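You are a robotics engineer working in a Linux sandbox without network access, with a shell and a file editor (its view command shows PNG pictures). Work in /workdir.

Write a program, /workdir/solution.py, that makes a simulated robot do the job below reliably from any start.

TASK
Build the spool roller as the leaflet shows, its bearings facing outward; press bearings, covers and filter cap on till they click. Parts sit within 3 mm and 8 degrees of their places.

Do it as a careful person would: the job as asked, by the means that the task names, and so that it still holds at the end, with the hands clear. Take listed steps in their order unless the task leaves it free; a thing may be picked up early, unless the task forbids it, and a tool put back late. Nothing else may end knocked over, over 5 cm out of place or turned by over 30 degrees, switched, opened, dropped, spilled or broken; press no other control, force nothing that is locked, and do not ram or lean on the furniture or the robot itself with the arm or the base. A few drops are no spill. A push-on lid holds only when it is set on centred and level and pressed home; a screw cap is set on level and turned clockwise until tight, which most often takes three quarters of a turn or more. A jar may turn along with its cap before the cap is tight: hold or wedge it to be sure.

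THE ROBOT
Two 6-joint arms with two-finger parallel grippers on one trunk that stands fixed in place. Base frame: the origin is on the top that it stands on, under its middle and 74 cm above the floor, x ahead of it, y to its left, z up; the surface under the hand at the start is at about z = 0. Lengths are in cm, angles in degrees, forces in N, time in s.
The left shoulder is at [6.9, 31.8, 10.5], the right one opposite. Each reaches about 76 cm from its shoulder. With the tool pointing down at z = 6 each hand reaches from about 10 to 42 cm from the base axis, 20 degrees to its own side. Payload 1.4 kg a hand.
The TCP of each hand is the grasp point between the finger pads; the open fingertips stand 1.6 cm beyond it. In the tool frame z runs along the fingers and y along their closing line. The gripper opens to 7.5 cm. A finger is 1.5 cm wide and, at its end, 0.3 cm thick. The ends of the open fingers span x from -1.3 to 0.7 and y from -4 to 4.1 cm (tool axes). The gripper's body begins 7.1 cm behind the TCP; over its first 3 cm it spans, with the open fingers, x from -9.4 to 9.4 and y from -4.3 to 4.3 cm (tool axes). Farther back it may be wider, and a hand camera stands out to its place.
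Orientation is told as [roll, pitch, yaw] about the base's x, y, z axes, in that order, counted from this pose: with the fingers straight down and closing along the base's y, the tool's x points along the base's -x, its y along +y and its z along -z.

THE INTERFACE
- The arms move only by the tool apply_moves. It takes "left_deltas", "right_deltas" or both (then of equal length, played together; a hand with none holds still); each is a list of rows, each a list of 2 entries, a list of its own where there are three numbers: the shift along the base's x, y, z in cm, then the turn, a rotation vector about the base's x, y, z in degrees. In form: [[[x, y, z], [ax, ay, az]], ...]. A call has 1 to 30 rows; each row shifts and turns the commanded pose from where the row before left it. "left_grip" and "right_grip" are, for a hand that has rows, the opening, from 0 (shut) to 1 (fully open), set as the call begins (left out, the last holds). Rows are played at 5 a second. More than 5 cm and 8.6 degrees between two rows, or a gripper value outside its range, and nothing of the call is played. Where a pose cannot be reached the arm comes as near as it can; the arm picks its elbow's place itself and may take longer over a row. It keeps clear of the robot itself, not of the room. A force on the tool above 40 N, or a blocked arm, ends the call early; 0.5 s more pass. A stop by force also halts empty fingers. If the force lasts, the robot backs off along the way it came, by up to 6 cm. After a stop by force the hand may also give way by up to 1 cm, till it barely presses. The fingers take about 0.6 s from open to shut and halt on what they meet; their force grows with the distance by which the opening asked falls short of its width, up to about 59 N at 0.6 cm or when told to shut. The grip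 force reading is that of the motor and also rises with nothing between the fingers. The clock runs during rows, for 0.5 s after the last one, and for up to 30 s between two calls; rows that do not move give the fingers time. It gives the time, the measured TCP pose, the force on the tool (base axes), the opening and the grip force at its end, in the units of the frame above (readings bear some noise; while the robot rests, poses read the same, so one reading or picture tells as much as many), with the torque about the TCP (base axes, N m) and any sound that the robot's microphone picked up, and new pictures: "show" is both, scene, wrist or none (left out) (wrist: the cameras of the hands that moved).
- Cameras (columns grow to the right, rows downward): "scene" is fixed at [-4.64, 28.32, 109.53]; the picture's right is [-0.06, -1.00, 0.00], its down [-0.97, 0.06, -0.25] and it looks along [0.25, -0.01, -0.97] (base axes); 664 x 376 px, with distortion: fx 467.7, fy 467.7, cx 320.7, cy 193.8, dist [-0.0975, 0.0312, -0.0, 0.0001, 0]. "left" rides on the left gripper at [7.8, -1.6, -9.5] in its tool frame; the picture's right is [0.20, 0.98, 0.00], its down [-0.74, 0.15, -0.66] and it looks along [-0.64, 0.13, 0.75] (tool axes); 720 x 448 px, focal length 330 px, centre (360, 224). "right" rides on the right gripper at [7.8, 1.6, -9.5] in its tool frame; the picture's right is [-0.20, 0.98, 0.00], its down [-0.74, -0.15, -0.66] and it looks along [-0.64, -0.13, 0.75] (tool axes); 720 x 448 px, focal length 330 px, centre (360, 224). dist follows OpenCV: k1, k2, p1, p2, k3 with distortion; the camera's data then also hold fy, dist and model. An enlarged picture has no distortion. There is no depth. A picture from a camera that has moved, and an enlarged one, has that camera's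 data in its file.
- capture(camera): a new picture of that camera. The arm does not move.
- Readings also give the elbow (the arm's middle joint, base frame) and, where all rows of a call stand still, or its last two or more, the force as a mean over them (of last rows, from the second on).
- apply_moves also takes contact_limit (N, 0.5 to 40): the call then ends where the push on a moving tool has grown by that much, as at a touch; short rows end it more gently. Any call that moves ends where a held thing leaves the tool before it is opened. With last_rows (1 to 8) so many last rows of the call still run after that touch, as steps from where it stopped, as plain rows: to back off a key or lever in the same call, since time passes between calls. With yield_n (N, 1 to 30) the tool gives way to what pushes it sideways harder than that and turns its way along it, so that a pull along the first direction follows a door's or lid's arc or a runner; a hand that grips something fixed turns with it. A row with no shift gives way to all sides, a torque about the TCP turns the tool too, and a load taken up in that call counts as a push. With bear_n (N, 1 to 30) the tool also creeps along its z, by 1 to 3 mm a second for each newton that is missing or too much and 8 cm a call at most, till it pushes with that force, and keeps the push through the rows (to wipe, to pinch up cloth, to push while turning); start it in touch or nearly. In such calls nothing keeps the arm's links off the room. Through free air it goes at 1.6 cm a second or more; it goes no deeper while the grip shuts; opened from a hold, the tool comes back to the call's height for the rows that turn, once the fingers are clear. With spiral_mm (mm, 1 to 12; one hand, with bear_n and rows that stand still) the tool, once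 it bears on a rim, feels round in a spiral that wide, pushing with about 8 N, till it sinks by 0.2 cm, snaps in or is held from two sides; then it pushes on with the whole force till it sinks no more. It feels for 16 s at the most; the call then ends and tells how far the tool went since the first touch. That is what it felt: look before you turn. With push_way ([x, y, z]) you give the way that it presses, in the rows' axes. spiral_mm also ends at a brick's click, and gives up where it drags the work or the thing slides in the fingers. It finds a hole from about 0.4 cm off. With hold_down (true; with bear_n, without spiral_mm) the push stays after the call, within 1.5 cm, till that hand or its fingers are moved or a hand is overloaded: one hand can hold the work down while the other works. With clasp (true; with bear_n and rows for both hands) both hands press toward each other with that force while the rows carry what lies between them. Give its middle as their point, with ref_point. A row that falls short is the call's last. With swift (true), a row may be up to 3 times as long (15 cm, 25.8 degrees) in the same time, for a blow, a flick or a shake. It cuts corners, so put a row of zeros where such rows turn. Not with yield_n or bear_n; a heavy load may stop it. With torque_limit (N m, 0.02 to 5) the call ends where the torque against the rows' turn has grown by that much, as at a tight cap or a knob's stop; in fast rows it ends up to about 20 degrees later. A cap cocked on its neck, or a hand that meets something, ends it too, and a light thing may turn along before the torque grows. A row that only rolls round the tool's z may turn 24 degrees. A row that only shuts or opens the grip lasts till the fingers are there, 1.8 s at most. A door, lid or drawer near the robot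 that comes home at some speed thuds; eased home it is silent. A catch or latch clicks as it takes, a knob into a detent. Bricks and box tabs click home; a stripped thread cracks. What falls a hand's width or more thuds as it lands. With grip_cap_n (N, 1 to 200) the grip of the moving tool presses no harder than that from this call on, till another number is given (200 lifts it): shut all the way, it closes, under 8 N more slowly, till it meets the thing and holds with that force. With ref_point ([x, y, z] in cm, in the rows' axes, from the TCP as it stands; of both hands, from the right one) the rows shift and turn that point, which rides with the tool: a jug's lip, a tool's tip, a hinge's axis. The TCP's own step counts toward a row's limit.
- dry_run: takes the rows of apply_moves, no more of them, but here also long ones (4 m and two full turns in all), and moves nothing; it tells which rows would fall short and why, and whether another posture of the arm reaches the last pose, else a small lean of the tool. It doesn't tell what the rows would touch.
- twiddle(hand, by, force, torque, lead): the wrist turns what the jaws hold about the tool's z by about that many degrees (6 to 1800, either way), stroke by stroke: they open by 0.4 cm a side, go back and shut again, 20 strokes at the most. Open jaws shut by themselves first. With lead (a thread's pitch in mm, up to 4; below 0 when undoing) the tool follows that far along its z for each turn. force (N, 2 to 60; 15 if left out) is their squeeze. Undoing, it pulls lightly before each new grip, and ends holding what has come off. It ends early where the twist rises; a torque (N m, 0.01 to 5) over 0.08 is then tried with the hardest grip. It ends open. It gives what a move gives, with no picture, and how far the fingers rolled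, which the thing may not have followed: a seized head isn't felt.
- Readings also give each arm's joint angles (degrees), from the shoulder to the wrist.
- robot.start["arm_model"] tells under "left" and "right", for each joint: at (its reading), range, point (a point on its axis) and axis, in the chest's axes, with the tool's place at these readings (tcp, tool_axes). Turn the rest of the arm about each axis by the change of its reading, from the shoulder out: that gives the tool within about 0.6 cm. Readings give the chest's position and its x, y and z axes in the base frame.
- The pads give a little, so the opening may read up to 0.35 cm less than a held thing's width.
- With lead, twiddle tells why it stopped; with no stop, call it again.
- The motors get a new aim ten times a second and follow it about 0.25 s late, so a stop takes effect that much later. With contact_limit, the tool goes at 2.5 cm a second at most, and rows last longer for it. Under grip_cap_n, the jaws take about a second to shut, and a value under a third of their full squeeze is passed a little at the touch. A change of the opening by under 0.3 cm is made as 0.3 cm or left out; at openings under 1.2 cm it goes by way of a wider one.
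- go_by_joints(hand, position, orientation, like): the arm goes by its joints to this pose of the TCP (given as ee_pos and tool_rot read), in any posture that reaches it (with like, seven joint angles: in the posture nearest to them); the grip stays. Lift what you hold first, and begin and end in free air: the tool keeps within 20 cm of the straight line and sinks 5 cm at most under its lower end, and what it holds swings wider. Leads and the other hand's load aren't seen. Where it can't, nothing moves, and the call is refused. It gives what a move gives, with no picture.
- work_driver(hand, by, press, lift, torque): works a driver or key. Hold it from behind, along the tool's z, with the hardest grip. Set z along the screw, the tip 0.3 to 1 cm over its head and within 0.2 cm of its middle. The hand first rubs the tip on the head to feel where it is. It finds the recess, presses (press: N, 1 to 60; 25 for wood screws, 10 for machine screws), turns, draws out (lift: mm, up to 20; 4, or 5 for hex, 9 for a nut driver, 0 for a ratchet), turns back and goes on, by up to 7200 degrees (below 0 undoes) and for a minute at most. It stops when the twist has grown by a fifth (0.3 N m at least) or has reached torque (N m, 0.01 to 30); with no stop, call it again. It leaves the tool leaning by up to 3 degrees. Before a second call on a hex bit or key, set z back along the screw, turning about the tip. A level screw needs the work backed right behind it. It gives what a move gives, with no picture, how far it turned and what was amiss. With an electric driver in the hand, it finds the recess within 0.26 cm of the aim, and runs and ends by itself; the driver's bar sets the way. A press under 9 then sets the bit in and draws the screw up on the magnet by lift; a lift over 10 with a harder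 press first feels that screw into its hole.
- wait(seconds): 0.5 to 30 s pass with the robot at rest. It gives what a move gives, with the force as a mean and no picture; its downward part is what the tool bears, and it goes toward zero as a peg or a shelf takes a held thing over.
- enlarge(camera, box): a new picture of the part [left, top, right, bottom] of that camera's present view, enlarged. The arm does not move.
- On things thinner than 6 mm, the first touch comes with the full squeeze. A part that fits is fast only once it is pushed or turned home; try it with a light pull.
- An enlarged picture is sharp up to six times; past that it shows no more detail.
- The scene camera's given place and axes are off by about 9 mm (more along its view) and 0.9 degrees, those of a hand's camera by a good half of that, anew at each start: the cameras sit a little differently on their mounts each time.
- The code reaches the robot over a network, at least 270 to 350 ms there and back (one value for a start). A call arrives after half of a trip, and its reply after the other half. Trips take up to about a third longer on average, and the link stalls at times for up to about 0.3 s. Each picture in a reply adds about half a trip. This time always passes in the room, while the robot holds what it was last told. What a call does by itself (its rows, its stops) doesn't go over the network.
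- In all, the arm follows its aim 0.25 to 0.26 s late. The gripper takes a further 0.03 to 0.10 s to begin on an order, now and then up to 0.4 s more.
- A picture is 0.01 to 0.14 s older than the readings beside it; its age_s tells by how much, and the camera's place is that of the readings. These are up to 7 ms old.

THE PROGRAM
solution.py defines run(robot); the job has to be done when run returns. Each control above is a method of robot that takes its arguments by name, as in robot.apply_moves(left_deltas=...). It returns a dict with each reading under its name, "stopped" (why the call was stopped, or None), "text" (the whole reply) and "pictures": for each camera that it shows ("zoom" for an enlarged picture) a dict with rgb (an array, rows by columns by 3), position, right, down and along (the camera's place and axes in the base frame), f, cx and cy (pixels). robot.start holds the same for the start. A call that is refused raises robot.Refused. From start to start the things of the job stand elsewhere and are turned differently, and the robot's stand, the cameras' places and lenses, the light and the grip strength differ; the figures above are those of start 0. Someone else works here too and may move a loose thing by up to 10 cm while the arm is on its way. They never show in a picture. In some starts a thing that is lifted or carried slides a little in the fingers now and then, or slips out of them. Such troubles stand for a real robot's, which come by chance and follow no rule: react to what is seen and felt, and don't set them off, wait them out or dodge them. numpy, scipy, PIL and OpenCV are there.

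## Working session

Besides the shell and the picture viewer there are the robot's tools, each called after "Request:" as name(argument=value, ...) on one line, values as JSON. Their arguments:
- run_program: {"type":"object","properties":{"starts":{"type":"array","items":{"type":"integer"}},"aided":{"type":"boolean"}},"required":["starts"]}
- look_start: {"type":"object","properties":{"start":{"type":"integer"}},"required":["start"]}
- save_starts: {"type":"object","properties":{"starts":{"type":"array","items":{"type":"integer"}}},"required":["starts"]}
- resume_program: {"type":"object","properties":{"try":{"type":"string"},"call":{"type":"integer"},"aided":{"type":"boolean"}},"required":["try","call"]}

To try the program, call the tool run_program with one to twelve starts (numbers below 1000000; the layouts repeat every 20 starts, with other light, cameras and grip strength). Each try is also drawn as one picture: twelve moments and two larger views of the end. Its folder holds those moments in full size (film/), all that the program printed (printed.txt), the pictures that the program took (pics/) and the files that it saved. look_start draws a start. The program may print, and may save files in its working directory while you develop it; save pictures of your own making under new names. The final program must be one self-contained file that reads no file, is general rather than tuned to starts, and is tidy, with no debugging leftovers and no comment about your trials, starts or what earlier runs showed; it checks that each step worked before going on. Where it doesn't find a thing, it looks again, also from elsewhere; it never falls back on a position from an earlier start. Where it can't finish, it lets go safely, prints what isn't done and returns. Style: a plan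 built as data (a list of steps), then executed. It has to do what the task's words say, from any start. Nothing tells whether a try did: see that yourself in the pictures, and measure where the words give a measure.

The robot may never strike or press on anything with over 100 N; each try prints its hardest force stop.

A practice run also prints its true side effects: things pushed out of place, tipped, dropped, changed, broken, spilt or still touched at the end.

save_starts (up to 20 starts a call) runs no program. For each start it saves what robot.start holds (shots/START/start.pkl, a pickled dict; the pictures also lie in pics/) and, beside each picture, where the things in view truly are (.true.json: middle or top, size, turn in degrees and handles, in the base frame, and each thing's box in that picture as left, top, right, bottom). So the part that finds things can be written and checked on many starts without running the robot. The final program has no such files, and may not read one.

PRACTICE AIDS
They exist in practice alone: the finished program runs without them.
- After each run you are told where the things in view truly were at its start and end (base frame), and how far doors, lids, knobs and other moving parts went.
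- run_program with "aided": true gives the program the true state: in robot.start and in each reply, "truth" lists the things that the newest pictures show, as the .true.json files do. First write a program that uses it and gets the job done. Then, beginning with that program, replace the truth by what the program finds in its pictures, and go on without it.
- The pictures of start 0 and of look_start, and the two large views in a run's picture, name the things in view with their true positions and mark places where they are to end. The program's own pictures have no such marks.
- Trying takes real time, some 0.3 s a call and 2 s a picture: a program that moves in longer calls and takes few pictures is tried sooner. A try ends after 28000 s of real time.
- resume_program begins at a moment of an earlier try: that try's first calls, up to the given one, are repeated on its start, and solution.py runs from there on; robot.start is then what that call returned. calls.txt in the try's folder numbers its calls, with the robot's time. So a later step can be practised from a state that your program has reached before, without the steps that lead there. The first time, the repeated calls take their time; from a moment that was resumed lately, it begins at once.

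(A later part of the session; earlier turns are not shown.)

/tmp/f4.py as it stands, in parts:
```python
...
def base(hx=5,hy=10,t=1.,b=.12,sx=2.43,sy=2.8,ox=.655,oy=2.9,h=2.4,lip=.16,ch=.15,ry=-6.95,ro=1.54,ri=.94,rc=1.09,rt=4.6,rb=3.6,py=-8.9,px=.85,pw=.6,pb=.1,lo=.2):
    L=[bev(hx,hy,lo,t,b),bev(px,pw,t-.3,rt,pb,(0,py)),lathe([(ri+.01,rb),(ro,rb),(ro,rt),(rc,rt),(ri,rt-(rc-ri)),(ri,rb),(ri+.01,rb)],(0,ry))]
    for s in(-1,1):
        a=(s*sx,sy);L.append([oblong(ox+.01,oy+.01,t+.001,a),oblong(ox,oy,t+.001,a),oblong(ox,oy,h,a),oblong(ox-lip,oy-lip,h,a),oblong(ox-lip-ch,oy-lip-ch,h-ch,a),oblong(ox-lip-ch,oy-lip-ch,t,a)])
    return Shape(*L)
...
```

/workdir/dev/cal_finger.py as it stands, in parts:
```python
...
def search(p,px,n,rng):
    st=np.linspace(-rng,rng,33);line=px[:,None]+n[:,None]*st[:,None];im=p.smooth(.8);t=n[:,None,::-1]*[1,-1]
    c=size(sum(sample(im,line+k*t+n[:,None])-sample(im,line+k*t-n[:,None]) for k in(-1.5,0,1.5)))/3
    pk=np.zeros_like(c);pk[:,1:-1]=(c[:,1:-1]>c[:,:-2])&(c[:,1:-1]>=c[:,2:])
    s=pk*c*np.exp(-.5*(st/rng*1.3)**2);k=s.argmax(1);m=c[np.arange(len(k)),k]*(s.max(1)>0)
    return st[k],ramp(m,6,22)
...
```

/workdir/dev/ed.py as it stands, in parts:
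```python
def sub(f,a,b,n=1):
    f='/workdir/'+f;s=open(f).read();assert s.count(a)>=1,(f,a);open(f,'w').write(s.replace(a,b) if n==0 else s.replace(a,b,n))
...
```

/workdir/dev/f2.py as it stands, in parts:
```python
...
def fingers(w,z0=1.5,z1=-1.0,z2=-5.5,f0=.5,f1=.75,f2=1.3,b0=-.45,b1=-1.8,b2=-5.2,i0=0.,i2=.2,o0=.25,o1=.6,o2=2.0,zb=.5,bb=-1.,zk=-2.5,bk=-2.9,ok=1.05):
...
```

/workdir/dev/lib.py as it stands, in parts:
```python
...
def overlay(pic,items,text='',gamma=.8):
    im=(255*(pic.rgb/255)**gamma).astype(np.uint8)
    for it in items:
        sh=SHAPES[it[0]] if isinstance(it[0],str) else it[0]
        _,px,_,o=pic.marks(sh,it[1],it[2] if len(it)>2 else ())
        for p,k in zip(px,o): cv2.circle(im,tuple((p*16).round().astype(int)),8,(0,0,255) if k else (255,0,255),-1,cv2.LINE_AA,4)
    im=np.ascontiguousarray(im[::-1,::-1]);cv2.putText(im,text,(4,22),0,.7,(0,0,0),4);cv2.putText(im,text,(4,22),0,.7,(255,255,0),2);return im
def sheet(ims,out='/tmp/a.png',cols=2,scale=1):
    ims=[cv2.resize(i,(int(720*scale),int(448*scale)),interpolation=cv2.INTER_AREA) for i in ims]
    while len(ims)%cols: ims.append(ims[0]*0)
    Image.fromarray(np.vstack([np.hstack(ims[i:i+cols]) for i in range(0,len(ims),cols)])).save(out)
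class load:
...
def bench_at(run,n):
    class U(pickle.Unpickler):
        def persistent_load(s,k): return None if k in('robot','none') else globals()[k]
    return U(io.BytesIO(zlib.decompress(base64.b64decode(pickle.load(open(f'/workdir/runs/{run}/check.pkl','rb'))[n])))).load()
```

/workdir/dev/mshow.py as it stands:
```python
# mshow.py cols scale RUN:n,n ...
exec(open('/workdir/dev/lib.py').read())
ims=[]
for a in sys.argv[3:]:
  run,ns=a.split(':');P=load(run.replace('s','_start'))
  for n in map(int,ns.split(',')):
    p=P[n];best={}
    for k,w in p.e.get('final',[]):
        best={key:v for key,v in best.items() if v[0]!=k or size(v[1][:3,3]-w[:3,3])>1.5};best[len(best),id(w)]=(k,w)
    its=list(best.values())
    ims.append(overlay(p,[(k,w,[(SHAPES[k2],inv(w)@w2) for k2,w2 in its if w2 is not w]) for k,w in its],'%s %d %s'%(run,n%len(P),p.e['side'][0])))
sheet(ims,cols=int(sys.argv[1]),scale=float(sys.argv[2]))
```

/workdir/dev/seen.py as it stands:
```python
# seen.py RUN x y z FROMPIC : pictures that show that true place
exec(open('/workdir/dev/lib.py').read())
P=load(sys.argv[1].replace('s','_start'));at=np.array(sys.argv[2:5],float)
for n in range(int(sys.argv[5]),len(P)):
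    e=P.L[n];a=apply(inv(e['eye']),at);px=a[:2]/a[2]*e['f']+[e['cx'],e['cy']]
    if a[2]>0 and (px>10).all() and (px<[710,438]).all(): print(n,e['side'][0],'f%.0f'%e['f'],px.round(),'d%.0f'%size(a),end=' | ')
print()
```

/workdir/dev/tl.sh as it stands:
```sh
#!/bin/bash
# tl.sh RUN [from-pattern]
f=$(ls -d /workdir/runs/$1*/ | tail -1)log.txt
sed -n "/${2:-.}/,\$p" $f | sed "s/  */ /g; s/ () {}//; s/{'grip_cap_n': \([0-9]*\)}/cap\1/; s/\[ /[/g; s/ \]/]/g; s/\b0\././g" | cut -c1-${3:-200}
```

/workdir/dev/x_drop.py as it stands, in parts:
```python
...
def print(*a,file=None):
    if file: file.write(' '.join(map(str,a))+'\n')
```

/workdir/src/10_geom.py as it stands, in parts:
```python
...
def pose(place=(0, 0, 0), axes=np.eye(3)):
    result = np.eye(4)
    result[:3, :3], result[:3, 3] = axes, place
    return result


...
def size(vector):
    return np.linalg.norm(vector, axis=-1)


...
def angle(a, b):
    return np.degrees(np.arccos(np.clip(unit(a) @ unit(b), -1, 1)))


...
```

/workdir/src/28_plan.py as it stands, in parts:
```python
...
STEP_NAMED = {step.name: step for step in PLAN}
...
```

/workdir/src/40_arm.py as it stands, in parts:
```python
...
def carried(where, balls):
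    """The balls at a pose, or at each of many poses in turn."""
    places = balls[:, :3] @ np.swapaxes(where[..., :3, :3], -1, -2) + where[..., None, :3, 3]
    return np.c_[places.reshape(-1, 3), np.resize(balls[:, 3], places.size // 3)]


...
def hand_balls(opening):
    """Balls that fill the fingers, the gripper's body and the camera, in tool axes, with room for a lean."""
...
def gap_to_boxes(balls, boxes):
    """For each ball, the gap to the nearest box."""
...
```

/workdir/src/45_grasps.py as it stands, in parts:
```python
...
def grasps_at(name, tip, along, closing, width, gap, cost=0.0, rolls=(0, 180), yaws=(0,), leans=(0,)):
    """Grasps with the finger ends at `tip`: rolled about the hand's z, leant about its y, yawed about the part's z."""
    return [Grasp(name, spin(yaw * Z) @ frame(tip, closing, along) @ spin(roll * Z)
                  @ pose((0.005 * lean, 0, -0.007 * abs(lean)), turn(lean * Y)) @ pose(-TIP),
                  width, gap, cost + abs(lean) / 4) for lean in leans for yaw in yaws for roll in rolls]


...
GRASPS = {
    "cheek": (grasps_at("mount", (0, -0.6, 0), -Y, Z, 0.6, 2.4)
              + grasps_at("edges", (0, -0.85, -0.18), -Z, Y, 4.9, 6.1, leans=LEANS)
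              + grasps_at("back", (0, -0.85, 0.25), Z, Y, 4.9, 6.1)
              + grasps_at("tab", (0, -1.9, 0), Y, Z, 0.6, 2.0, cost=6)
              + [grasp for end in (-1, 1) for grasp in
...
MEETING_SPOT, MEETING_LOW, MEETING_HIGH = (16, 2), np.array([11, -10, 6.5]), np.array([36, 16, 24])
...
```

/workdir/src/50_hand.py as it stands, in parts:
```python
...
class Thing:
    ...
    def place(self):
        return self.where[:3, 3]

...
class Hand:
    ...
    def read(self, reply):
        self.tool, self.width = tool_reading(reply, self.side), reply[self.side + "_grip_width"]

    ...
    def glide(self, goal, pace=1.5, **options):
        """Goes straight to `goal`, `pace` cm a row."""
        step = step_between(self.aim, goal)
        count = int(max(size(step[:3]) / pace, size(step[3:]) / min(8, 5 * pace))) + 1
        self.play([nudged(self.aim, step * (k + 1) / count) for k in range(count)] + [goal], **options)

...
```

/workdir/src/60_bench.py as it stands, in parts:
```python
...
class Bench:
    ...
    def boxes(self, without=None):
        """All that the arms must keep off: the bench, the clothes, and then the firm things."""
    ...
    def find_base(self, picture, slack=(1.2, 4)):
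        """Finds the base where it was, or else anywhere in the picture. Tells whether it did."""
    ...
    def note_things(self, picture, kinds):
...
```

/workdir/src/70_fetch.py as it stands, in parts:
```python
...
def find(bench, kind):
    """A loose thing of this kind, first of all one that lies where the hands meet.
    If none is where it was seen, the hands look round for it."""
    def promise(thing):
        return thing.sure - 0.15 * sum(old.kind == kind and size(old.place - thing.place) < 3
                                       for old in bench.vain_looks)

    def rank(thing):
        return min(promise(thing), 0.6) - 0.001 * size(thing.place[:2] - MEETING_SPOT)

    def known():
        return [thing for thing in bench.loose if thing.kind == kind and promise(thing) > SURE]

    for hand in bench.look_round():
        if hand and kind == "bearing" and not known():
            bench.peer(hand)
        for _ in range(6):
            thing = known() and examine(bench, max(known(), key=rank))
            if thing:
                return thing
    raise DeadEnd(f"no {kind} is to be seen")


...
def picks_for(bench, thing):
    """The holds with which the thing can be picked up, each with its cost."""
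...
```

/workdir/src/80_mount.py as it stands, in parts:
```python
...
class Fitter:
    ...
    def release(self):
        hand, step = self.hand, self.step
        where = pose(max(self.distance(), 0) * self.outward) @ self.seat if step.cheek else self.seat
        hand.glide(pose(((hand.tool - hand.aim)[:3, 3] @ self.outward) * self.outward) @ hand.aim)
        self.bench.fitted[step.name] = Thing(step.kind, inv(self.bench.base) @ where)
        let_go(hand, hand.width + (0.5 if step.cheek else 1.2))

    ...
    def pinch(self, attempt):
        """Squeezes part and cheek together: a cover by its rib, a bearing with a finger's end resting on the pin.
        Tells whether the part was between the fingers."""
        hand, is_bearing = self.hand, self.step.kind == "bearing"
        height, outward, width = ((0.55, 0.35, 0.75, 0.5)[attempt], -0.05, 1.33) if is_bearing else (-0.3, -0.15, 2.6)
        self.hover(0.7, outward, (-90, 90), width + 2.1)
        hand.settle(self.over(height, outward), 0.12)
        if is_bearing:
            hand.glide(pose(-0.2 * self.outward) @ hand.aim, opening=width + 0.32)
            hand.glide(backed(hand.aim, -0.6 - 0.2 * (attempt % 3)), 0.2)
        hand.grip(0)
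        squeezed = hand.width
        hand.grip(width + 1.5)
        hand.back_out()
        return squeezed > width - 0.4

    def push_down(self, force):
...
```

```bash
cd /workdir && python3 dev/mshow.py 2 0.9 029s45:232,234,236,238 && dev/tl.sh 029_start45 "CHECKPOINT 586" 190 | grep "(0,) cap200" | head -24 | sed 's/.* w /w /' | tr '\n' ' '; python3 - <<'E'
exec(open('/workdir/dev/lib.py').read())
P=load('029_start45')
for n in (232,233,234,235,236,238,250,265,275,280,300):
    print(n,[(t['name'][-7:],t['centre'],t.get('tilt'),t.get('yaw')) for t in P.L[n]['truth'] if t['name'].endswith('cover') and t['centre'][1]>15])
E
```

```text
w 2.19 55.9  w 2.97 56.0  w 2.97 56.2  w 3.0 55.7  w 3.0 56.4  w 2.92 56.2  w 3.0 56.4  w 3.0 56.4  w 2.94 56.1  w 2.97 55.8  w 2.97 56.1  w 2.97 56.1  w 2.94 56.3  w 2.21 56.0  w 2.21 56.1  w 1.81 55.8  w 1.81 55.8  w 2.59 56.0  w 1.81 55.7  232 [('g cover', [24.6, 23.8, 4.4], 89, -90.0)]
233 [('g cover', [24.2, 23.6, 3.3], 97, -87.0)]
234 [('g cover', [24.2, 23.6, 3.3], 97, -87.0)]
235 [('g cover', [24.1, 23.6, 3.3], 94, -86.0)]
236 [('g cover', [24.1, 23.6, 3.3], 94, -86.0)]
238 [('g cover', [24.2, 23.7, 3.3], 96, -87.0)]
250 [('g cover', [24.3, 23.7, 3.3], 97, -88.0)]
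265 [('g cover', [24.5, 23.6, 3.3], 93, -90.0)]
275 [('g cover', [24.4, 23.6, 3.3], 93, -90.0)]
280 [('g cover', [24.4, 23.6, 3.3], 93, -90.0)]
300 [('g cover', [24.6, 23.4, 3.2], 92, -90.0), ('g cover', [23.2, 23.6, 4.3], 89, -90.0)]
```

View /tmp/a.png

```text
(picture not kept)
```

```bash
cd /workdir && sed -n '/^def patches/,$p' src/30_vision.py; grep -n "class Thing" -A18 src/*.py | head -40
```

```text
def patches(picture, kind):
    """The patches with that kind's colour and about its size: (mask, place on the bench) for each."""
    least, most = {"base": (30, 260), "cheek": (8, 110), "cover": (6, 80), "bearing": (0.3, 4), "plug": (1.5, 10),
                   "cup": (2.5, 16), "cap": (3, 16), "steel": (0.5, 5)}[kind]
    found, cleaning = [], cv2.MORPH_CLOSE if kind == "bearing" else cv2.MORPH_OPEN
    for level in LEVELS:
        mask = (picture.paint(kind) > level).astype(np.uint8) * picture.open_view()
        mask = cv2.morphologyEx(mask, cleaning, np.ones((3, 3), np.uint8))
        count, labels, stats, middles = cv2.connectedComponentsWithStats(mask)
        places = picture.ground(middles, 1.8)
        ahead = apply(inv(picture.eye), places)
        areas = stats[:, cv2.CC_STAT_AREA] * (ahead[:, 2] / picture.focal) ** 2 * ahead[:, 2] / size(ahead)
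        found += [((labels == k).astype(np.uint8), places[k]) for k in range(1, count)
                  if least < areas[k] < most and size(ahead[k]) < 50
                  and all(size(places[k] - place) > 0.15 * np.sqrt(most) for _, place in found)]
    return found


def shows_proper_face(picture, cover):
    """A cover's outline is much the same from both sides, but only its back is plain."""
    side = np.sign(apply(inv(cover), picture.eye[:3, 3])[2])
    grid = [[(x, y, 0.22 * side) for y in np.linspace(-1, 1, 10)] for x in np.linspace(-3, 3, 30)]
    pixels = picture.pixels(apply(cover, grid))
    shade, shown = sample(picture.smooth(1.6), pixels)[..., 1], sample(picture.open_view(), pixels)
    contrast = np.percentile((abs(np.diff(shade)) * shown[:, 1:] * shown[:, :-1]).max(1), 60)
    return (contrast > 12) == (side > 0)


def locate_loose(picture, kind, guess, slack):
    """Like `locate`, for a thing that may lie either way up."""
    where, sure = locate(picture, kind, guess, slack)
    return where, sure * (0.7 if kind == "cover" and not shows_proper_face(picture, where) else 1)


# How a thing may lie: its tilt, and how readily that is believed.
RESTS = {"cheek": {0: 1, 90: 0.9, 153: 0.95, 226: 0.9, 270: 0.9}, "cover": {0: 1, 90: 0.9, 134: 0.95, 180: 1},
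         "bearing": {0: 1, 90: 0.7}, "plug": {0: 1, 90: 1}, "cup": {0: 1, 60: 1, 90: 1, 180: 0.9},
         "cap": {0: 1, 25: 1, 90: 0.85, 180: 1}, "base": {0: 1}}


def identify(picture, kind, patch, place, tries):
    """The pose of a thing of this kind that best explains the patch, and how sure that is, from 0 to 1."""
    clear, small = picture.open_view()[::2, ::2], patch[::2, ::2]
    slack = {"base": (0.7, 3), "cheek": (0.7, 8), "cover": (0.7, 10)}.get(kind, (0.7, 12))
    is_round = kind in ("bearing", "plug", "cup", "cap")
    results = []
    for tilt, belief in RESTS[kind].items():
        guesses = []
        is_even = kind in ("bearing", "plug") or kind == "cover" and tilt % 180 == 0
        yaws = range(0, 180 if is_even else 360, 30 if is_round else 12)
        for yaw in [0] if is_round and tilt % 180 == 0 else yaws:
            where = pose(place * [1, 1, kind != "base"], turn(yaw * Z) @ turn(tilt * X))
            for _ in range(4):
                drawn = picture.silhouette(SHAPES[kind], where, 2) * clear
                if drawn.any():
                    where = pose(place - picture.ground(2 * middle_of(drawn), place[2])) @ where
            guesses.append(((drawn & small).sum() / max((drawn | small).sum(), 1), where))
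        guesses.sort(key=lambda guess: -guess[0])
        for k in range(tries):
            where, sure = locate_loose(picture, kind, guesses[k % len(guesses)][1], slack)
            results.append((where, sure * belief))
    return max(results, key=lambda result: result[1])


src/50_hand.py:11:class Thing:
src/50_hand.py-12-    def __init__(self, kind, where, sure=1.0):
src/50_hand.py-13-        self.kind, self.where, self.sure = kind, where, sure
src/50_hand.py-14-
src/50_hand.py-15-    @property
src/50_hand.py-16-    def place(self):
src/50_hand.py-17-        return self.where[:3, 3]
src/50_hand.py-18-
src/50_hand.py-19-    @property
src/50_hand.py-20-    def outline(self):
src/50_hand.py-21-        return apply(self.where, SHAPES[self.kind].corners)
src/50_hand.py-22-
src/50_hand.py-23-
src/50_hand.py-24-FULL_OPENING = 7.5
src/50_hand.py-25-
src/50_hand.py-26-
src/50_hand.py-27-def tool_reading(reply, side):
src/50_hand.py-28-    axes = Rotation.from_euler("xyz", reply[side + "_tool_rot"], degrees=True).as_matrix()
src/50_hand.py-29-    return pose(reply[side + "_ee_pos"], axes @ turn(180 * Y))
```

```bash
cd /workdir && for r in runs/028* runs/029* runs/026*; do awk '/CHECKPOINT.*press .* cover/{f=1;next} /CHECKPOINT/{f=0} f&&/\(0,\)/' $r/log.txt | sed 's/.* w \([0-9.]*\) [0-9.]* */\1/; s/heard: //' | cut -c1-10 | head -5 | tr '\n' ' '; echo -n "| "; done; echo; for r in runs/028* runs/029* runs/026*; do grep -B3 "CHECKPOINT.*is in .* cover" $r/log.txt | grep OFF | sed 's/OFF \[ *\([^]]*\)\].*/\1/' | awk '{printf "%s ",$3}'; echo -n "| "; done
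```

```text
2.65snap 2.69snap | 2.65snap 2.65snap | 2.64snap 2.68snap | 2.69snap 2.66snap | 2.65snap 2.65snap | 2.67snap 2.67snap | 2.65snap 2.65snap | 2.65snap 2.65snap | 2.66snap 2.69snap | 2.64snap 2.67snap | 2.66snap | 2.62snap 2.66snap | 2.19 2.97 2.97 3.0 3.0 | 2.64snap 2.66snap | | | 2.63snap | 2.63snap | | 2.65snap | | 2.63snap | 
0.17 0.17 | 0.16 0.18 | 0.18 0.2 | 0.15 0.17 | 0.16 0.17 | 0.16 0.17 | 0.14 0.16 | 0.2 0.19 | 0.19 0.2 | 0.16 0.19 | 0.14 | 0.2 0.17 | 0.18 | 0.17 0.16 | | | 0.21 0.16 | 0.15 | | 0.15 | 
```

```bash
cd /workdir && cat > dev/rel.py <<'E'
# rel.py RUNPREFIX.. : true shift of a cover between 'is in' and the next picture
exec(open('/workdir/dev/lib.py').read())
import re
for pre in sys.argv[1:]:
  for d in sorted(glob.glob(f'/workdir/runs/{pre}*')):
    L=open(d+'/log.txt').read().split('\n');P=None
    for i,l in enumerate(L):
        if re.search('CHECKPOINT.*is in .* cover',l):
            P=P or load(d.split('/')[-1])
            n=int([x for x in L[:i] if x.startswith('  pic')][-1].split()[1])
            g=lambda n,name:min([t for t in P.L[n]['truth'] if t['name'].endswith(name)],key=lambda t:size(np.array(t['centre'])-P.L[n]['tool'][:3,3]))
            s=-1 if 'near' in l else 1
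            o=[]
            for k in (n,n+1):
                c,ch,b=g(k,'cover'),g(k,'cheek'),g(k,'base')
                o.append('gap %.1f cheek %.1f z %.1f/%.1f t%s/%s'%(s*(c['centre'][0]-ch['centre'][0]),s*(ch['centre'][0]-b['centre'][0]),c['centre'][2],ch['centre'][2],c.get('tilt'),ch.get('tilt')))
            h=P.L[n]['held']
            print(d[-11:],l.split()[-2][0],' -> '.join(o),'g',h[2],inv(h[1])[:3,3].round(1))
E
python3 dev/rel.py 028 029; sed -n 1,75p src/45_grasps.py
```

```text
028_start41 n gap 1.1 cheek 3.1 z 4.2/3.5 t89/89 -> gap 1.3 cheek 3.2 z 4.1/3.4 t93/93 g 2 [ 0.  -1.1  0.4]
028_start41 f gap 1.1 cheek 3.1 z 4.2/3.5 t89/89 -> gap 1.2 cheek 3.2 z 4.1/3.4 t93/93 g 0 [-0.2  1.   0.4]
028_start47 n gap 1.2 cheek 3.0 z 4.2/3.5 t89/89 -> gap 1.3 cheek 3.2 z 4.1/3.4 t93/93 g 2 [-0.1 -1.2  0.4]
028_start47 f gap 1.1 cheek 3.1 z 4.3/3.5 t90/90 -> gap 1.3 cheek 3.2 z 4.1/3.4 t93/93 g 0 [0.  1.3 0.4]
028_start48 n gap 1.2 cheek 3.0 z 4.5/3.7 t89/89 -> gap 1.4 cheek 3.1 z 4.1/3.4 t93/93 g 2 [-0.  -1.1  0.4]
028_start48 f gap 1.1 cheek 3.0 z 4.4/3.6 t88/88 -> gap 1.3 cheek 3.1 z 4.1/3.4 t93/93 g 0 [0.  1.4 0.4]
028_start51 n gap 1.1 cheek 3.1 z 4.2/3.5 t90/90 -> gap 1.2 cheek 3.2 z 4.1/3.4 t93/93 g 0 [-0.2  1.1  0.4]
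028_start51 f gap 1.2 cheek 3.0 z 4.2/3.5 t90/90 -> gap 1.2 cheek 3.2 z 4.1/3.4 t93/93 g 2 [ 0.2 -1.1  0.4]
028_start52 n gap 1.2 cheek 3.0 z 4.2/3.5 t90/90 -> gap 1.4 cheek 3.1 z 4.1/3.4 t93/93 g 2 [ 0.  -1.   0.4]
028_start52 f gap 1.1 cheek 3.1 z 4.3/3.5 t89/89 -> gap 1.3 cheek 3.2 z 4.1/3.4 t93/93 g 2 [ 0.1 -1.2  0.4]
028_start54 n gap 1.2 cheek 3.0 z 4.2/3.5 t90/90 -> gap 1.2 cheek 3.2 z 4.1/3.4 t92/93 g 0 [0.1 1.  0.4]
028_start54 f gap 1.2 cheek 3.0 z 4.3/3.5 t89/89 -> gap 1.3 cheek 3.2 z 4.1/3.4 t93/93 g 0 [-0.1  1.3  0.4]
028_start56 n gap 1.2 cheek 3.0 z 4.3/3.5 t90/90 -> gap 1.4 cheek 3.1 z 4.1/3.4 t93/93 g 0 [-0.1  1.1  0.4]
028_start56 f gap 1.1 cheek 3.0 z 4.2/3.5 t90/90 -> gap 1.2 cheek 3.1 z 4.1/3.4 t93/93 g 0 [-0.3  1.3  0.4]
028_start59 n gap 1.1 cheek 3.1 z 4.3/3.5 t89/89 -> gap 1.3 cheek 3.2 z 4.1/3.4 t93/93 g 0 [0.  1.3 0.4]
028_start59 f gap 1.1 cheek 3.1 z 4.4/3.6 t90/89 -> gap 1.2 cheek 3.2 z 4.1/3.4 t93/93 g 2 [ 0.1 -1.1  0.4]
029_start40 n gap 1.2 cheek 3.0 z 4.4/3.6 t90/90 -> gap 1.3 cheek 3.1 z 4.1/3.4 t93/93 g 0 [-0.   1.3  0.4]
029_start40 f gap 1.2 cheek 3.0 z 4.2/3.5 t88/89 -> gap 1.2 cheek 3.2 z 4.1/3.4 t93/93 g 2 [-0.1 -1.2  0.4]
029_start42 n gap 1.2 cheek 3.0 z 4.3/3.5 t90/90 -> gap 1.3 cheek 3.2 z 4.1/3.4 t93/93 g 0 [-0.1  1.   0.4]
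029_start42 f gap 1.1 cheek 3.0 z 4.3/3.5 t90/89 -> gap 1.3 cheek 3.1 z 4.1/3.4 t93/93 g 0 [-0.   1.3  0.4]
029_start43 n gap 1.2 cheek 3.0 z 4.1/3.4 t90/90 -> gap 1.3 cheek 3.1 z 4.1/3.4 t93/93 g 2 [-0.1 -1.3  0.4]
029_start44 n gap 1.2 cheek 3.1 z 4.2/3.4 t90/91 -> gap 1.3 cheek 3.2 z 4.1/3.4 t93/93 g 0 [0.  1.4 0.4]
029_start44 f gap 1.2 cheek 3.0 z 4.2/3.5 t89/89 -> gap 1.3 cheek 3.1 z 4.1/3.4 t93/93 g 2 [-0.  -1.1  0.4]
029_start45 n gap 1.2 cheek 3.0 z 4.4/3.6 t89/89 -> gap 1.4 cheek 3.2 z 3.3/3.4 t97/93 g 2 [-0.  -1.2  0.4]
029_start46 n gap 1.1 cheek 3.0 z 4.3/3.5 t89/89 -> gap 1.3 cheek 3.1 z 4.1/3.4 t93/93 g 2 [ 0.  -1.   0.4]
029_start46 f gap 1.2 cheek 3.0 z 4.2/3.5 t90/90 -> gap 1.3 cheek 3.1 z 4.1/3.4 t93/93 g 0 [0.  1.2 0.4]
# ---------------------------------------------------------------- grasps and hand-overs

# `tool` is the hand's pose in the part's frame, `width` what the fingers then span, `gap` their opening on the way.
Grasp = namedtuple("Grasp", "name tool width gap cost")


def grasps_at(name, tip, along, closing, width, gap, cost=0.0, rolls=(0, 180), yaws=(0,), leans=(0,)):
    """Grasps with the finger ends at `tip`: rolled about the hand's z, leant about its y, yawed about the part's z."""
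    return [Grasp(name, spin(yaw * Z) @ frame(tip, closing, along) @ spin(roll * Z)
                  @ pose((0.005 * lean, 0, -0.007 * abs(lean)), turn(lean * Y)) @ pose(-TIP),
                  width, gap, cost + abs(lean) / 4) for lean in leans for yaw in yaws for roll in rolls]


def round_grasps(top, bottom, side):
    """Each argument is the height of the finger ends on the part's axis, and the part's width there."""
    grasps = (grasps_at("mount", top[0] * Z, -Z, Y, top[1], top[1] + 1.4, rolls=ALL_ROUND, leans=LEANS)
              + grasps_at("bottom", bottom[0] * Z, Z, Y, bottom[1], bottom[1] + 1.4, rolls=ALL_ROUND, leans=LEANS))
    for along in (turn(lean * Y) @ -X for lean in (0, -30, 30)):
        grasps += grasps_at("side", side[0] * Z + 0.6 * along, along, Y, side[1], side[1] + 1.4, yaws=ALL_ROUND)
    return grasps


LEANS = (0, -25, 25)
ALL_ROUND = range(0, 360, 30)
GRASPS = {
    "cheek": (grasps_at("mount", (0, -0.6, 0), -Y, Z, 0.6, 2.4)
              + grasps_at("edges", (0, -0.85, -0.18), -Z, Y, 4.9, 6.1, leans=LEANS)
              + grasps_at("back", (0, -0.85, 0.25), Z, Y, 4.9, 6.1)
              + grasps_at("tab", (0, -1.9, 0), Y, Z, 0.6, 2.0, cost=6)
              + [grasp for end in (-1, 1) for grasp in
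                 grasps_at("pin", (end * PIN_X, 0, 0.58), -Z, X, 0.72, 2.4, cost=15, leans=LEANS)
                 + grasps_at("wing", (end * 3.9, -0.1, 0.25), Z, Y, 3.4, 4.6, cost=6)
                 + grasps_at("corner", (end * 3.2, -1.0, 0), (-end, 1, 0), Z, 0.6, 2.4)]),
    "cover": (grasps_at("mount", (0, -0.4, 0.42), -Y, Z, 1.3, 2.6, yaws=(0, 180))
              + grasps_at("rib", (2.0, 0, 0.4), -Z, Y, 1.2, 2.4, yaws=(0, 180), leans=LEANS)
              + grasps_at("edges", (3.8, 0, -0.14), -Z, Y, 2.8, 4.2, cost=4, yaws=(0, 180), leans=LEANS)
              + grasps_at("back", (3.3, 0, 0.3), Z, Y, 2.8, 4.2, yaws=(0, 180))
              + grasps_at("end", (3.4, 0, 0), -X, Z, 0.47, 2.2, yaws=(0, 180))
              + [grasp for end in (-1, 1) for grasp in
                 grasps_at("wing", (end * 4.2, 0, 0), -Y, Z, 0.47, 1.6, cost=6, yaws=(0, 180))]),
    "bearing": (grasps_at("mount", (0.6, 0, 0), -X, Z, 0.7, 1.9, yaws=ALL_ROUND)
                + grasps_at("lying", -0.27 * Z, -Z, Y, 2.2, 3.6, rolls=ALL_ROUND)
                + grasps_at("lying", 0.27 * Z, Z, Y, 2.2, 3.6, rolls=ALL_ROUND)),
    "cup": round_grasps((-0.05, 2.8), (-0.55, 1.8), (0.2, 2.8)),
    "plug": round_grasps((0.5, 2.0), (-0.5, 2.0), (0, 2.0)),
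    "cap": round_grasps((-0.3, 3.1), (-0.2, 3.1), (-0.2, 3.1)),
}
BACK_OFF = 4.5       # a hand comes in straight from this far
MEETING_SPOT, MEETING_LOW, MEETING_HIGH = (16, 2), np.array([11, -10, 6.5]), np.array([36, 16, 24])


def backed(tool, distance):
    return tool @ pose(-distance * Z)


def hands_fit(giving, taking):
    """The least gap between the hands while one comes in and shuts, and then the other opens and leaves."""
    return min(gap_between(carried(holder.tool, hand_balls(holder.width)),
                           carried(backed(mover.tool, distance), hand_balls(opening)))
               for holder, mover in ((giving, taking), (taking, giving))
               for distance, opening in [(0, mover.width)] + [(far, mover.gap) for far in (0, 0.6, 1.5, BACK_OFF)])


def find_meeting(kind, grasps, boxes, rounds=4):
    """A low pose of the part at which both hands have their grasps (a dict by side), and its cost."""
    def reach_cost(parts):
        cost = parts[:, 2, 3] + 0.25 * size(parts[:, :2, 3] - MEETING_SPOT)
        for side, grasp in grasps.items():
            for distance in (0, BACK_OFF):
                room = joint_room(joints_for(side, parts @ backed(grasp.tool, distance)))
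                cost += 0.02 * (np.maximum(18 - room, 0) ** 2).sum(1) + 100 * (room.min(1) < 5)
        return cost

    def room_cost(parts):
        balls = np.concatenate([balls_of(kind)] + [carried(backed(grasp.tool, distance), hand_balls(grasp.gap)[-50:])
```

```bash
cd /workdir && python3 - <<'E'
import glob,re,numpy as np
for d in sorted(glob.glob('runs/02[89]*')):
    L=open(d+'/log.txt').read().split('\n');o=''
    for i,l in enumerate(L):
        if re.search('CHECKPOINT.*is in .* cover',l):
            s=-1 if 'near' in l else 1
            prev=[x for x in L[:i] if x.startswith(' #')][-1]
            ps=[np.array(re.search(r'\[([^\]]*)\] err',x).group(1).split(),float) for x in [prev]+L[i+1:i+4]]
            o+=' %s '%l.split()[-2][0]+' '.join('%.2f'%(s*(p[0]-ps[0][0])) for p in ps[1:])+' dy %.2f'%(ps[3][1]-ps[0][1])
    print(d[-11:],o)
E
sed -n '/def play/,/def travel/p' src/50_hand.py
```

```text
028_start41  n 0.10 0.13 0.10 dy -0.05 f 0.14 0.18 -0.09 dy 0.25
028_start47  n 0.03 0.03 -0.01 dy -0.04 f 0.04 0.04 -0.20 dy 0.23
028_start48  n 0.15 0.14 0.33 dy 0.12 f 0.04 0.15 -0.22 dy 0.22
028_start51  n 0.21 0.19 -0.06 dy 0.18 f 0.02 0.03 0.09 dy 0.23
028_start52  n 0.06 0.05 0.22 dy 0.03 f 0.05 0.15 -0.27 dy 0.11
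028_start54  n 0.05 0.05 -0.14 dy 0.00 f 0.02 0.06 -0.23 dy -0.02
028_start56  n 0.08 0.01 -0.00 dy 0.07 f 0.03 0.03 0.10 dy 0.06
028_start59  n 0.01 0.04 -0.01 dy 0.29 f 0.03 0.04 -0.16 dy 0.19
029_start40  n 0.09 0.10 -0.05 dy 0.09 f 0.11 0.11 -0.09 dy 0.15
029_start42  n 0.06 0.04 0.18 dy 0.03 f 0.01 0.01 -0.25 dy -0.01
029_start43  n 0.18 0.19 -0.12 dy 0.00
029_start44  n 0.01 0.01 0.12 dy 0.07 f 0.07 0.07 -0.21 dy 0.29
029_start45  n 0.18 0.11 0.24 dy -0.04
029_start46  n 0.05 -0.02 0.02 dy -0.01 f 0.01 0.02 -0.21 dy 0.29
    def play(self, aims, opening=None, **options):
        """Commands these poses, one a row. A stop that was not asked for is a setback."""
        if opening is not None:
            options[self.side + "_grip"] = float(np.clip(opening / FULL_OPENING, 0, 1))
        for first in range(0, len(aims), 30):
            some = aims[first:first + 30]
            rows = [step_between(a, b).reshape(2, 3).tolist() for a, b in zip([self.aim] + some, some)]
            reply = self.bench.listen(self.robot.apply_moves(**{self.side + "_deltas": rows}, **options))
            miss = step_between(tool_reading(reply, self.side), some[-1])
            fell_short = "out of reach" in reply["text"] and (size(miss[:3]) > 1.2 or size(miss[3:]) > 5)
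            trouble = reply["stopped"] or fell_short and f"the {self.side} hand fell short"
            if "left the tool" in str(trouble):     # if it truly has, the fingers now shut
                still = np.zeros((8, 2, 3)).tolist()
                reply = self.bench.listen(self.robot.apply_moves(left_deltas=still, right_deltas=still))
            self.read(reply)
            self.other.read(reply)
            self.aim = self.tool if trouble else some[-1]
            for hand in (self, self.other):
                if hand.load and hand.width < 0.15:
                    hand.lose_load()
            if trouble and not {"contact_limit", "grip_cap_n"} & set(options):
                raise Setback(trouble)

    def lose_load(self):
        thing, self.load = self.load, None
        thing.where = pose((self.tool @ self.held)[:3, 3] * [1, 1, 0] + Z)
        self.bench.loose.append(thing)
        raise Setback(f"the {thing.kind} slipped out of the {self.side} hand")

    def glide(self, goal, pace=1.5, **options):
        """Goes straight to `goal`, `pace` cm a row."""
        step = step_between(self.aim, goal)
        count = int(max(size(step[:3]) / pace, size(step[3:]) / min(8, 5 * pace))) + 1
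        self.play([nudged(self.aim, step * (k + 1) / count) for k in range(count)] + [goal], **options)

    def settle(self, goal, tolerance=0.1):
        """Goes to `goal` and makes up for what the joints' friction leaves over, but does not force its way.
        The tolerance may differ along the tool's axes."""
        for attempt in range(4):
            miss = step_between(self.tool, goal)
            if size(miss[:3] @ goal[:3, :3] / tolerance) < 1 and size(miss[3:]) < 10 * np.max(tolerance):
                break
            lead = step_between(self.tool, self.aim) * (attempt > 0 or size(miss[:3]) < 0.8)
            self.glide(nudged(goal, lead / max(1, size(lead[:3]) / 0.7)), 1)

    def grip(self, opening, force=200):
        self.play([self.aim] * 2, opening, grip_cap_n=force)

    def room(self, boxes, opening=None, alone=False):
        """A function that gives the least gap round this arm at given joint angles."""
        hand = self.balls(opening)
        other = arm_balls(self.other.side, joints_for(self.other.side, self.other.tool), self.other.balls())

        def gap(joints):
            balls = arm_balls(self.side, joints, hand)
            to_other = np.inf if alone else gap_between(balls, other) - 1
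            return min(gap_to_boxes(balls[2:], boxes).min(), to_other, own_gap(balls))

        return gap

    def travel(self, goal, opening=None):
```

```bash
cd /workdir && cat dev/ed.py; python3 - <<'E'
exec(open('/workdir/dev/ed.py').read())
sub('src/80_mount.py','''        hand.glide(pose(((hand.tool - hand.aim)[:3, 3] @ self.outward) * self.outward) @ hand.aim)
''','''        push = (hand.tool - hand.aim)[:3, 3] @ self.outward
        hand.glide(pose((push - 0.12) * self.outward) @ hand.aim)     # a little is kept, lest a finger draw the part off
''')
sub('src/80_mount.py','''        Tells whether the part was between the fingers."""''','''        Tells whether the part was between the fingers, and on its pins."""''')
sub('src/80_mount.py','''        return squeezed > width - 0.4
''','''        return squeezed > width - 0.4 if is_bearing else abs(squeezed - width) < 0.22
''')
sub('src/70_fetch.py','''first of all one that lies where the hands meet.''','''first of all one that lies on the base or where the hands meet.''')
sub('src/70_fetch.py','''0.001 * size(thing.place[:2] - MEETING_SPOT)''','''0.001 * size(thing.place[:2] - [MEETING_SPOT, bench.base[:2, 3]]).min()''')
E
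cat > /tmp/t.py <<'E'
exec(open('/workdir/dev/lib.py').read())
P=load('029_start45');ims=[]
for n in (233,235,238,265):
    b=bench_at('029_start45',756);p=P[n]
    b.find_base(p)
    s=b.note_things(p,['cover'])
    print(n,[(t.place,round(t.sure,2),round(angle(t.where[:3,2],Z))) for t in s],b.base[:3,3])
    for t in s:
        if t.place[1]>15: print([(round(c),h[0][0],h[1],GRASPS['cover'][h[1]].name) for c,h in picks_for(b,t)])
    ims.append(overlay(p,[('cover',t.where) for t in s],str(n)))
sheet(ims,scale=.7)
E
python3 /tmp/t.py
```

```text
def sub(f,a,b,n=1):
    f='/workdir/'+f;s=open(f).read();assert s.count(a)>=1,(f,a);open(f,'w').write(s.replace(a,b) if n==0 else s.replace(a,b,n))
def between(f,a,b,new):
    f='/workdir/'+f;s=open(f).read();i=s.index(a);j=s.index(b,i) if b else len(s);open(f,'w').write(s[:i]+new+s[j:])
233 [(array([24.37, 23.76,  2.62]), np.float64(0.39), 84)] [29.15 21.04  0.13]
[]
235 [(array([24.33, 23.98,  2.56]), np.float64(0.38), 85)] [29.1  20.94  0.15]
[]
238 [(array([24.44, 23.71,  2.88]), np.float64(0.35), 84)] [29.1  20.98  0.1 ]
[]
265 [(array([24.79, 23.8 ,  2.64]), np.float64(0.36), 84)] [29.07 20.99  0.15]
[]
```

```bash
cd /workdir && python3 - <<'E'
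exec(open('/workdir/dev/ed.py').read())
sub('src/45_grasps.py','''0.47, 1.6, cost=6, yaws=(0, 180))]),''','''0.47, 1.6, cost=6, yaws=(0, 180))]
              + grasps_at("narrow", (0, -0.2, 0.42), -Y, Z, 1.3, 2.0, cost=15, yaws=(0, 180))),''')
E
cat > /tmp/t.py <<'E'
exec(open('/workdir/dev/lib.py').read())
b=bench_at('029_start45',756);b.loose=[t for t in b.loose if t.kind!='cover']
st=STEP_NAMED['near cover']
for out,dz in ((.2,.9),(.35,.9),(.6,.9),(.35,1.6),(.8,1.9)):
    t=Thing('cover',b.base@pose((-out,0,-dz))@st.seat)
    print(out,dz,[(round(c),h[0][0],h[1],GRASPS['cover'][h[1]].name) for c,h in picks_for(b,t)])
    for n in (0,2,len(GRASPS['cover'])-4,len(GRASPS['cover'])-3):
        g=GRASPS['cover'][n];print('   ',n,gap_to_boxes(carried(t.where@g.tool,hand_balls(g.gap)),b.boxes()[1:]).min().round(2),end='')
    print()
E
python3 /tmp/t.py; sed -n '/^def hand_balls/,/^def arm_balls/p;/^def boxes_of/,/^def /p' src/40_arm.py; cat dev/ck.py
```

```text
0.2 0.9 []
    0 -0.73    2 -0.77    44 -0.44    45 -0.43
0.35 0.9 []
    0 -0.58    2 -0.77    44 -0.29    45 -0.28
0.6 0.9 [(49, 'l', 44, 'narrow'), (47, 'l', 45, 'narrow')]
    0 -0.42    2 -0.85    44 -0.1    45 -0.07
0.35 1.6 []
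    0 -0.75    2 -0.78    44 -0.46    45 -0.45
0.8 1.9 []
    0 -0.63    2 -0.67    44 -0.34    45 -0.33
def hand_balls(opening):
    """Balls that fill the fingers, the gripper's body and the camera, in tool axes, with room for a lean."""
    fingers, z = [], TIP[2] - 0.15
    while z > -7.5:
        front, back, inner, outer = (np.interp(z, FINGER[:, 0], column) for column in FINGER.T[1:])
        r, back = (outer - inner) / 2, min(back, np.interp(z, (-6.2, 0), (-9.6, 0)))
        count = int((front - back) / (2 * r)) + 1
        fingers += [chain((back + r, side * (opening / 2 + inner + r), z, r),
                          (front - r, side * (opening / 2 + inner + r), z, r), count) for side in (1, -1)]
        z -= 1.7 * r
    body = [chain((-8, y, -8.6, 1.8), (-0.6, y, -8.6, 1.8), 4) for y in (-3, 0, 3)]
    motors = [chain((-4.4, 0, -11, 3.4), (-4.4, 0, -17.5, 3.4), 3), [(-8, 0, -11.5, 2.4)]]
    camera = [chain((9, -1.6, -11.2, 1.9), (9, 1.6, -11.2, 1.9), 2), chain((0, 0, -13, 1), (6.5, 0, -12, 1.8), 4)]
    balls = np.concatenate(fingers + body + motors + camera)
    balls[:, 3] += 0.03 * size(balls[:, :3] - TIP)
    return balls


def arm_balls(side, joints, hand):
def boxes_of(kind, where):
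    boxes = []
    for piece in SHAPES[kind].pieces:
        low, high = piece.min(0), piece.max(0)
        half = (high - low) / 2
        is_round = abs(half[0] - half[1]) < 0.01
        boxes.append(Box(where @ pose(low + half), half, half[0] * is_round))
    return boxes


@lru_cache(None)
def balls_of(kind):
import sys,glob,pickle
f=glob.glob(f'/workdir/runs/{sys.argv[1]}*/check.pkl')[0];C=pickle.load(open(f,'rb'));n=int(sys.argv[2])
open('/workdir/dev/x_ck.py','w').write(f'RESUME=({n},{C[n]!r},{(sys.argv+[0])[3]})\n')
```

```bash
cd /workdir && sed -i 's/grasps_at("narrow", (0, -0.2, 0.42), -Y, Z, 1.3, 2.0,/grasps_at("narrow", (0, 0.1, 0.42), -Y, Z, 1.3, 1.85,/' src/45_grasps.py && python3 /tmp/t.py | grep -v "^  " ; dev/tl.sh 029_start40 "DROPPED.*38.4" 150 | grep -m1 " pic"; dev/tl.sh 029_start46 "DROPPED.*44.8" 150 | grep -m1 " pic"
```

```text
0.2 0.9 []
0.35 0.9 []
0.6 0.9 [(43, 'l', 44, 'narrow'), (43, 'l', 45, 'narrow')]
0.35 1.6 []
0.8 1.9 [(52, 'l', 44, 'narrow'), (51, 'l', 45, 'narrow')]
 pic 406 left f 330
 pic 322 left f 330
```

```bash
cd /workdir && python3 /tmp/t.py | grep "^  " ; python3 dev/seen.py 029s40 38.4 29.8 1.2 406; python3 dev/seen.py 029s46 44.8 16.9 1.4 322
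```

```text
    0 -0.73    2 -0.77    44 -0.36    45 -0.33
    0 -0.58    2 -0.77    44 -0.22    45 -0.2
    0 -0.42    2 -0.85    44 0.03    45 0.04
    0 -0.75    2 -0.78    44 -0.41    45 -0.4
    0 -0.63    2 -0.67    44 -0.18    45 -0.15
406 l f330 [223.  67.] d21 | 407 l f330 [362. 132.] d21 | 408 l f1511 [380. 231.] d21 | 412 l f330 [134. 227.] d36 | 413 l f330 [378. 138.] d22 | 414 l f1571 [381. 225.] d22 | 415 l f330 [315. 251.] d32 | 416 l f330 [484. 279.] d37 | 417 l f330 [403. 127.] d21 | 418 l f1551 [379. 205.] d21 | 419 r f330 [300. 380.] d56 | 423 l f330 [252. 154.] d27 | 424 l f330 [509. 174.] d29 | 425 r f330 [586. 322.] d50 | 428 l f330 [545. 185.] d31 | 429 l f330 [386. 132.] d21 | 430 l f1541 [382. 226.] d21 | 431 l f330 [126.  91.] d28 | 432 r f330 [243. 423.] d77 | 433 r f330 [369. 383.] d57 | 437 l f330 [264. 170.] d27 | 438 l f330 [491. 192.] d29 | 442 l f330 [536. 192.] d31 | 443 l f330 [114.  60.] d28 | 444 r f330 [312. 425.] d77 | 
322 l f330 [404. 236.] d26 | 324 l f330 [343. 113.] d20 | 326 r f330 [706. 305.] d54 | 327 r f330 [623. 275.] d43 | 330 l f330 [173. 268.] d39 | 331 l f330 [292. 301.] d39 | 332 r f330 [338. 368.] d52 | 333 l f330 [653. 249.] d42 | 337 l f330 [ 50. 148.] d34 | 338 l f330 [379. 255.] d32 | 339 r f330 [573. 278.] d41 | 354 l f330 [477. 312.] d42 | 367 r f330 [243. 400.] d66 | 374 r f330 [269. 358.] d51 | 380 l f330 [680. 236.] d42 | 384 l f330 [124. 216.] d35 | 385 l f330 [333. 253.] d32 | 386 r f330 [565. 283.] d41 | 390 l f330 [602. 258.] d40 | 392 r f330 [213. 393.] d66 | 
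```

```bash
cd /workdir && python3 dev/mshow.py 3 0.62 029s40:407,408,414 029s46:322,324,338; dev/tl.sh 029_start40 "pic 407 " 150 | grep -E "pic|identify|locate" | head -12;  dev/tl.sh 029_start46 "pic 322 " 150 | grep -E "pic|identify|locate" | head -12
```

```text
 pic 407 left f 330
 identify cap sure .69 at [38.42 29.55 .98] tilt 178
 pic 408 left f 1511
 identify cap sure .35 at [38.4 29.54 1.07] tilt 179
 locate cap sure .35 at [38.41 29.54 1.07] tilt 179 moved [-.02 -.01 .08 -.16 1.05 -.43]
 pic 409 right f 330
 identify base sure .19 at [41.4 -33.69 -.09] tilt 2
 pic 410 right f 330
 pic 411 left f 330
 pic 412 left f 330
 identify cap sure .69 at [37.75 28.57 1.48] tilt 178
 pic 413 left f 330
 pic 322 left f 330
 identify cup sure .19 at [36.62 35.13 1.97] tilt 15
 pic 323 left f 330
 identify plug sure .68 at [24.17 42.72 1.72] tilt 1
 identify plug sure .38 at [40.41 63.86 1.76] tilt 13
 pic 324 left f 330
 identify cup sure .19 at [32.03 11.49 .69] tilt 174
 identify cup sure .18 at [36.49 -8.82 .95] tilt 17
 identify cup sure .26 at [32.14 12.14 1.12] tilt 170
 pic 325 right f 330
 identify cup sure .22 at [47.49 -30.92 2.06] tilt 18
 identify cup sure .20 at [41.19 -54.27 1.94] tilt 16
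```

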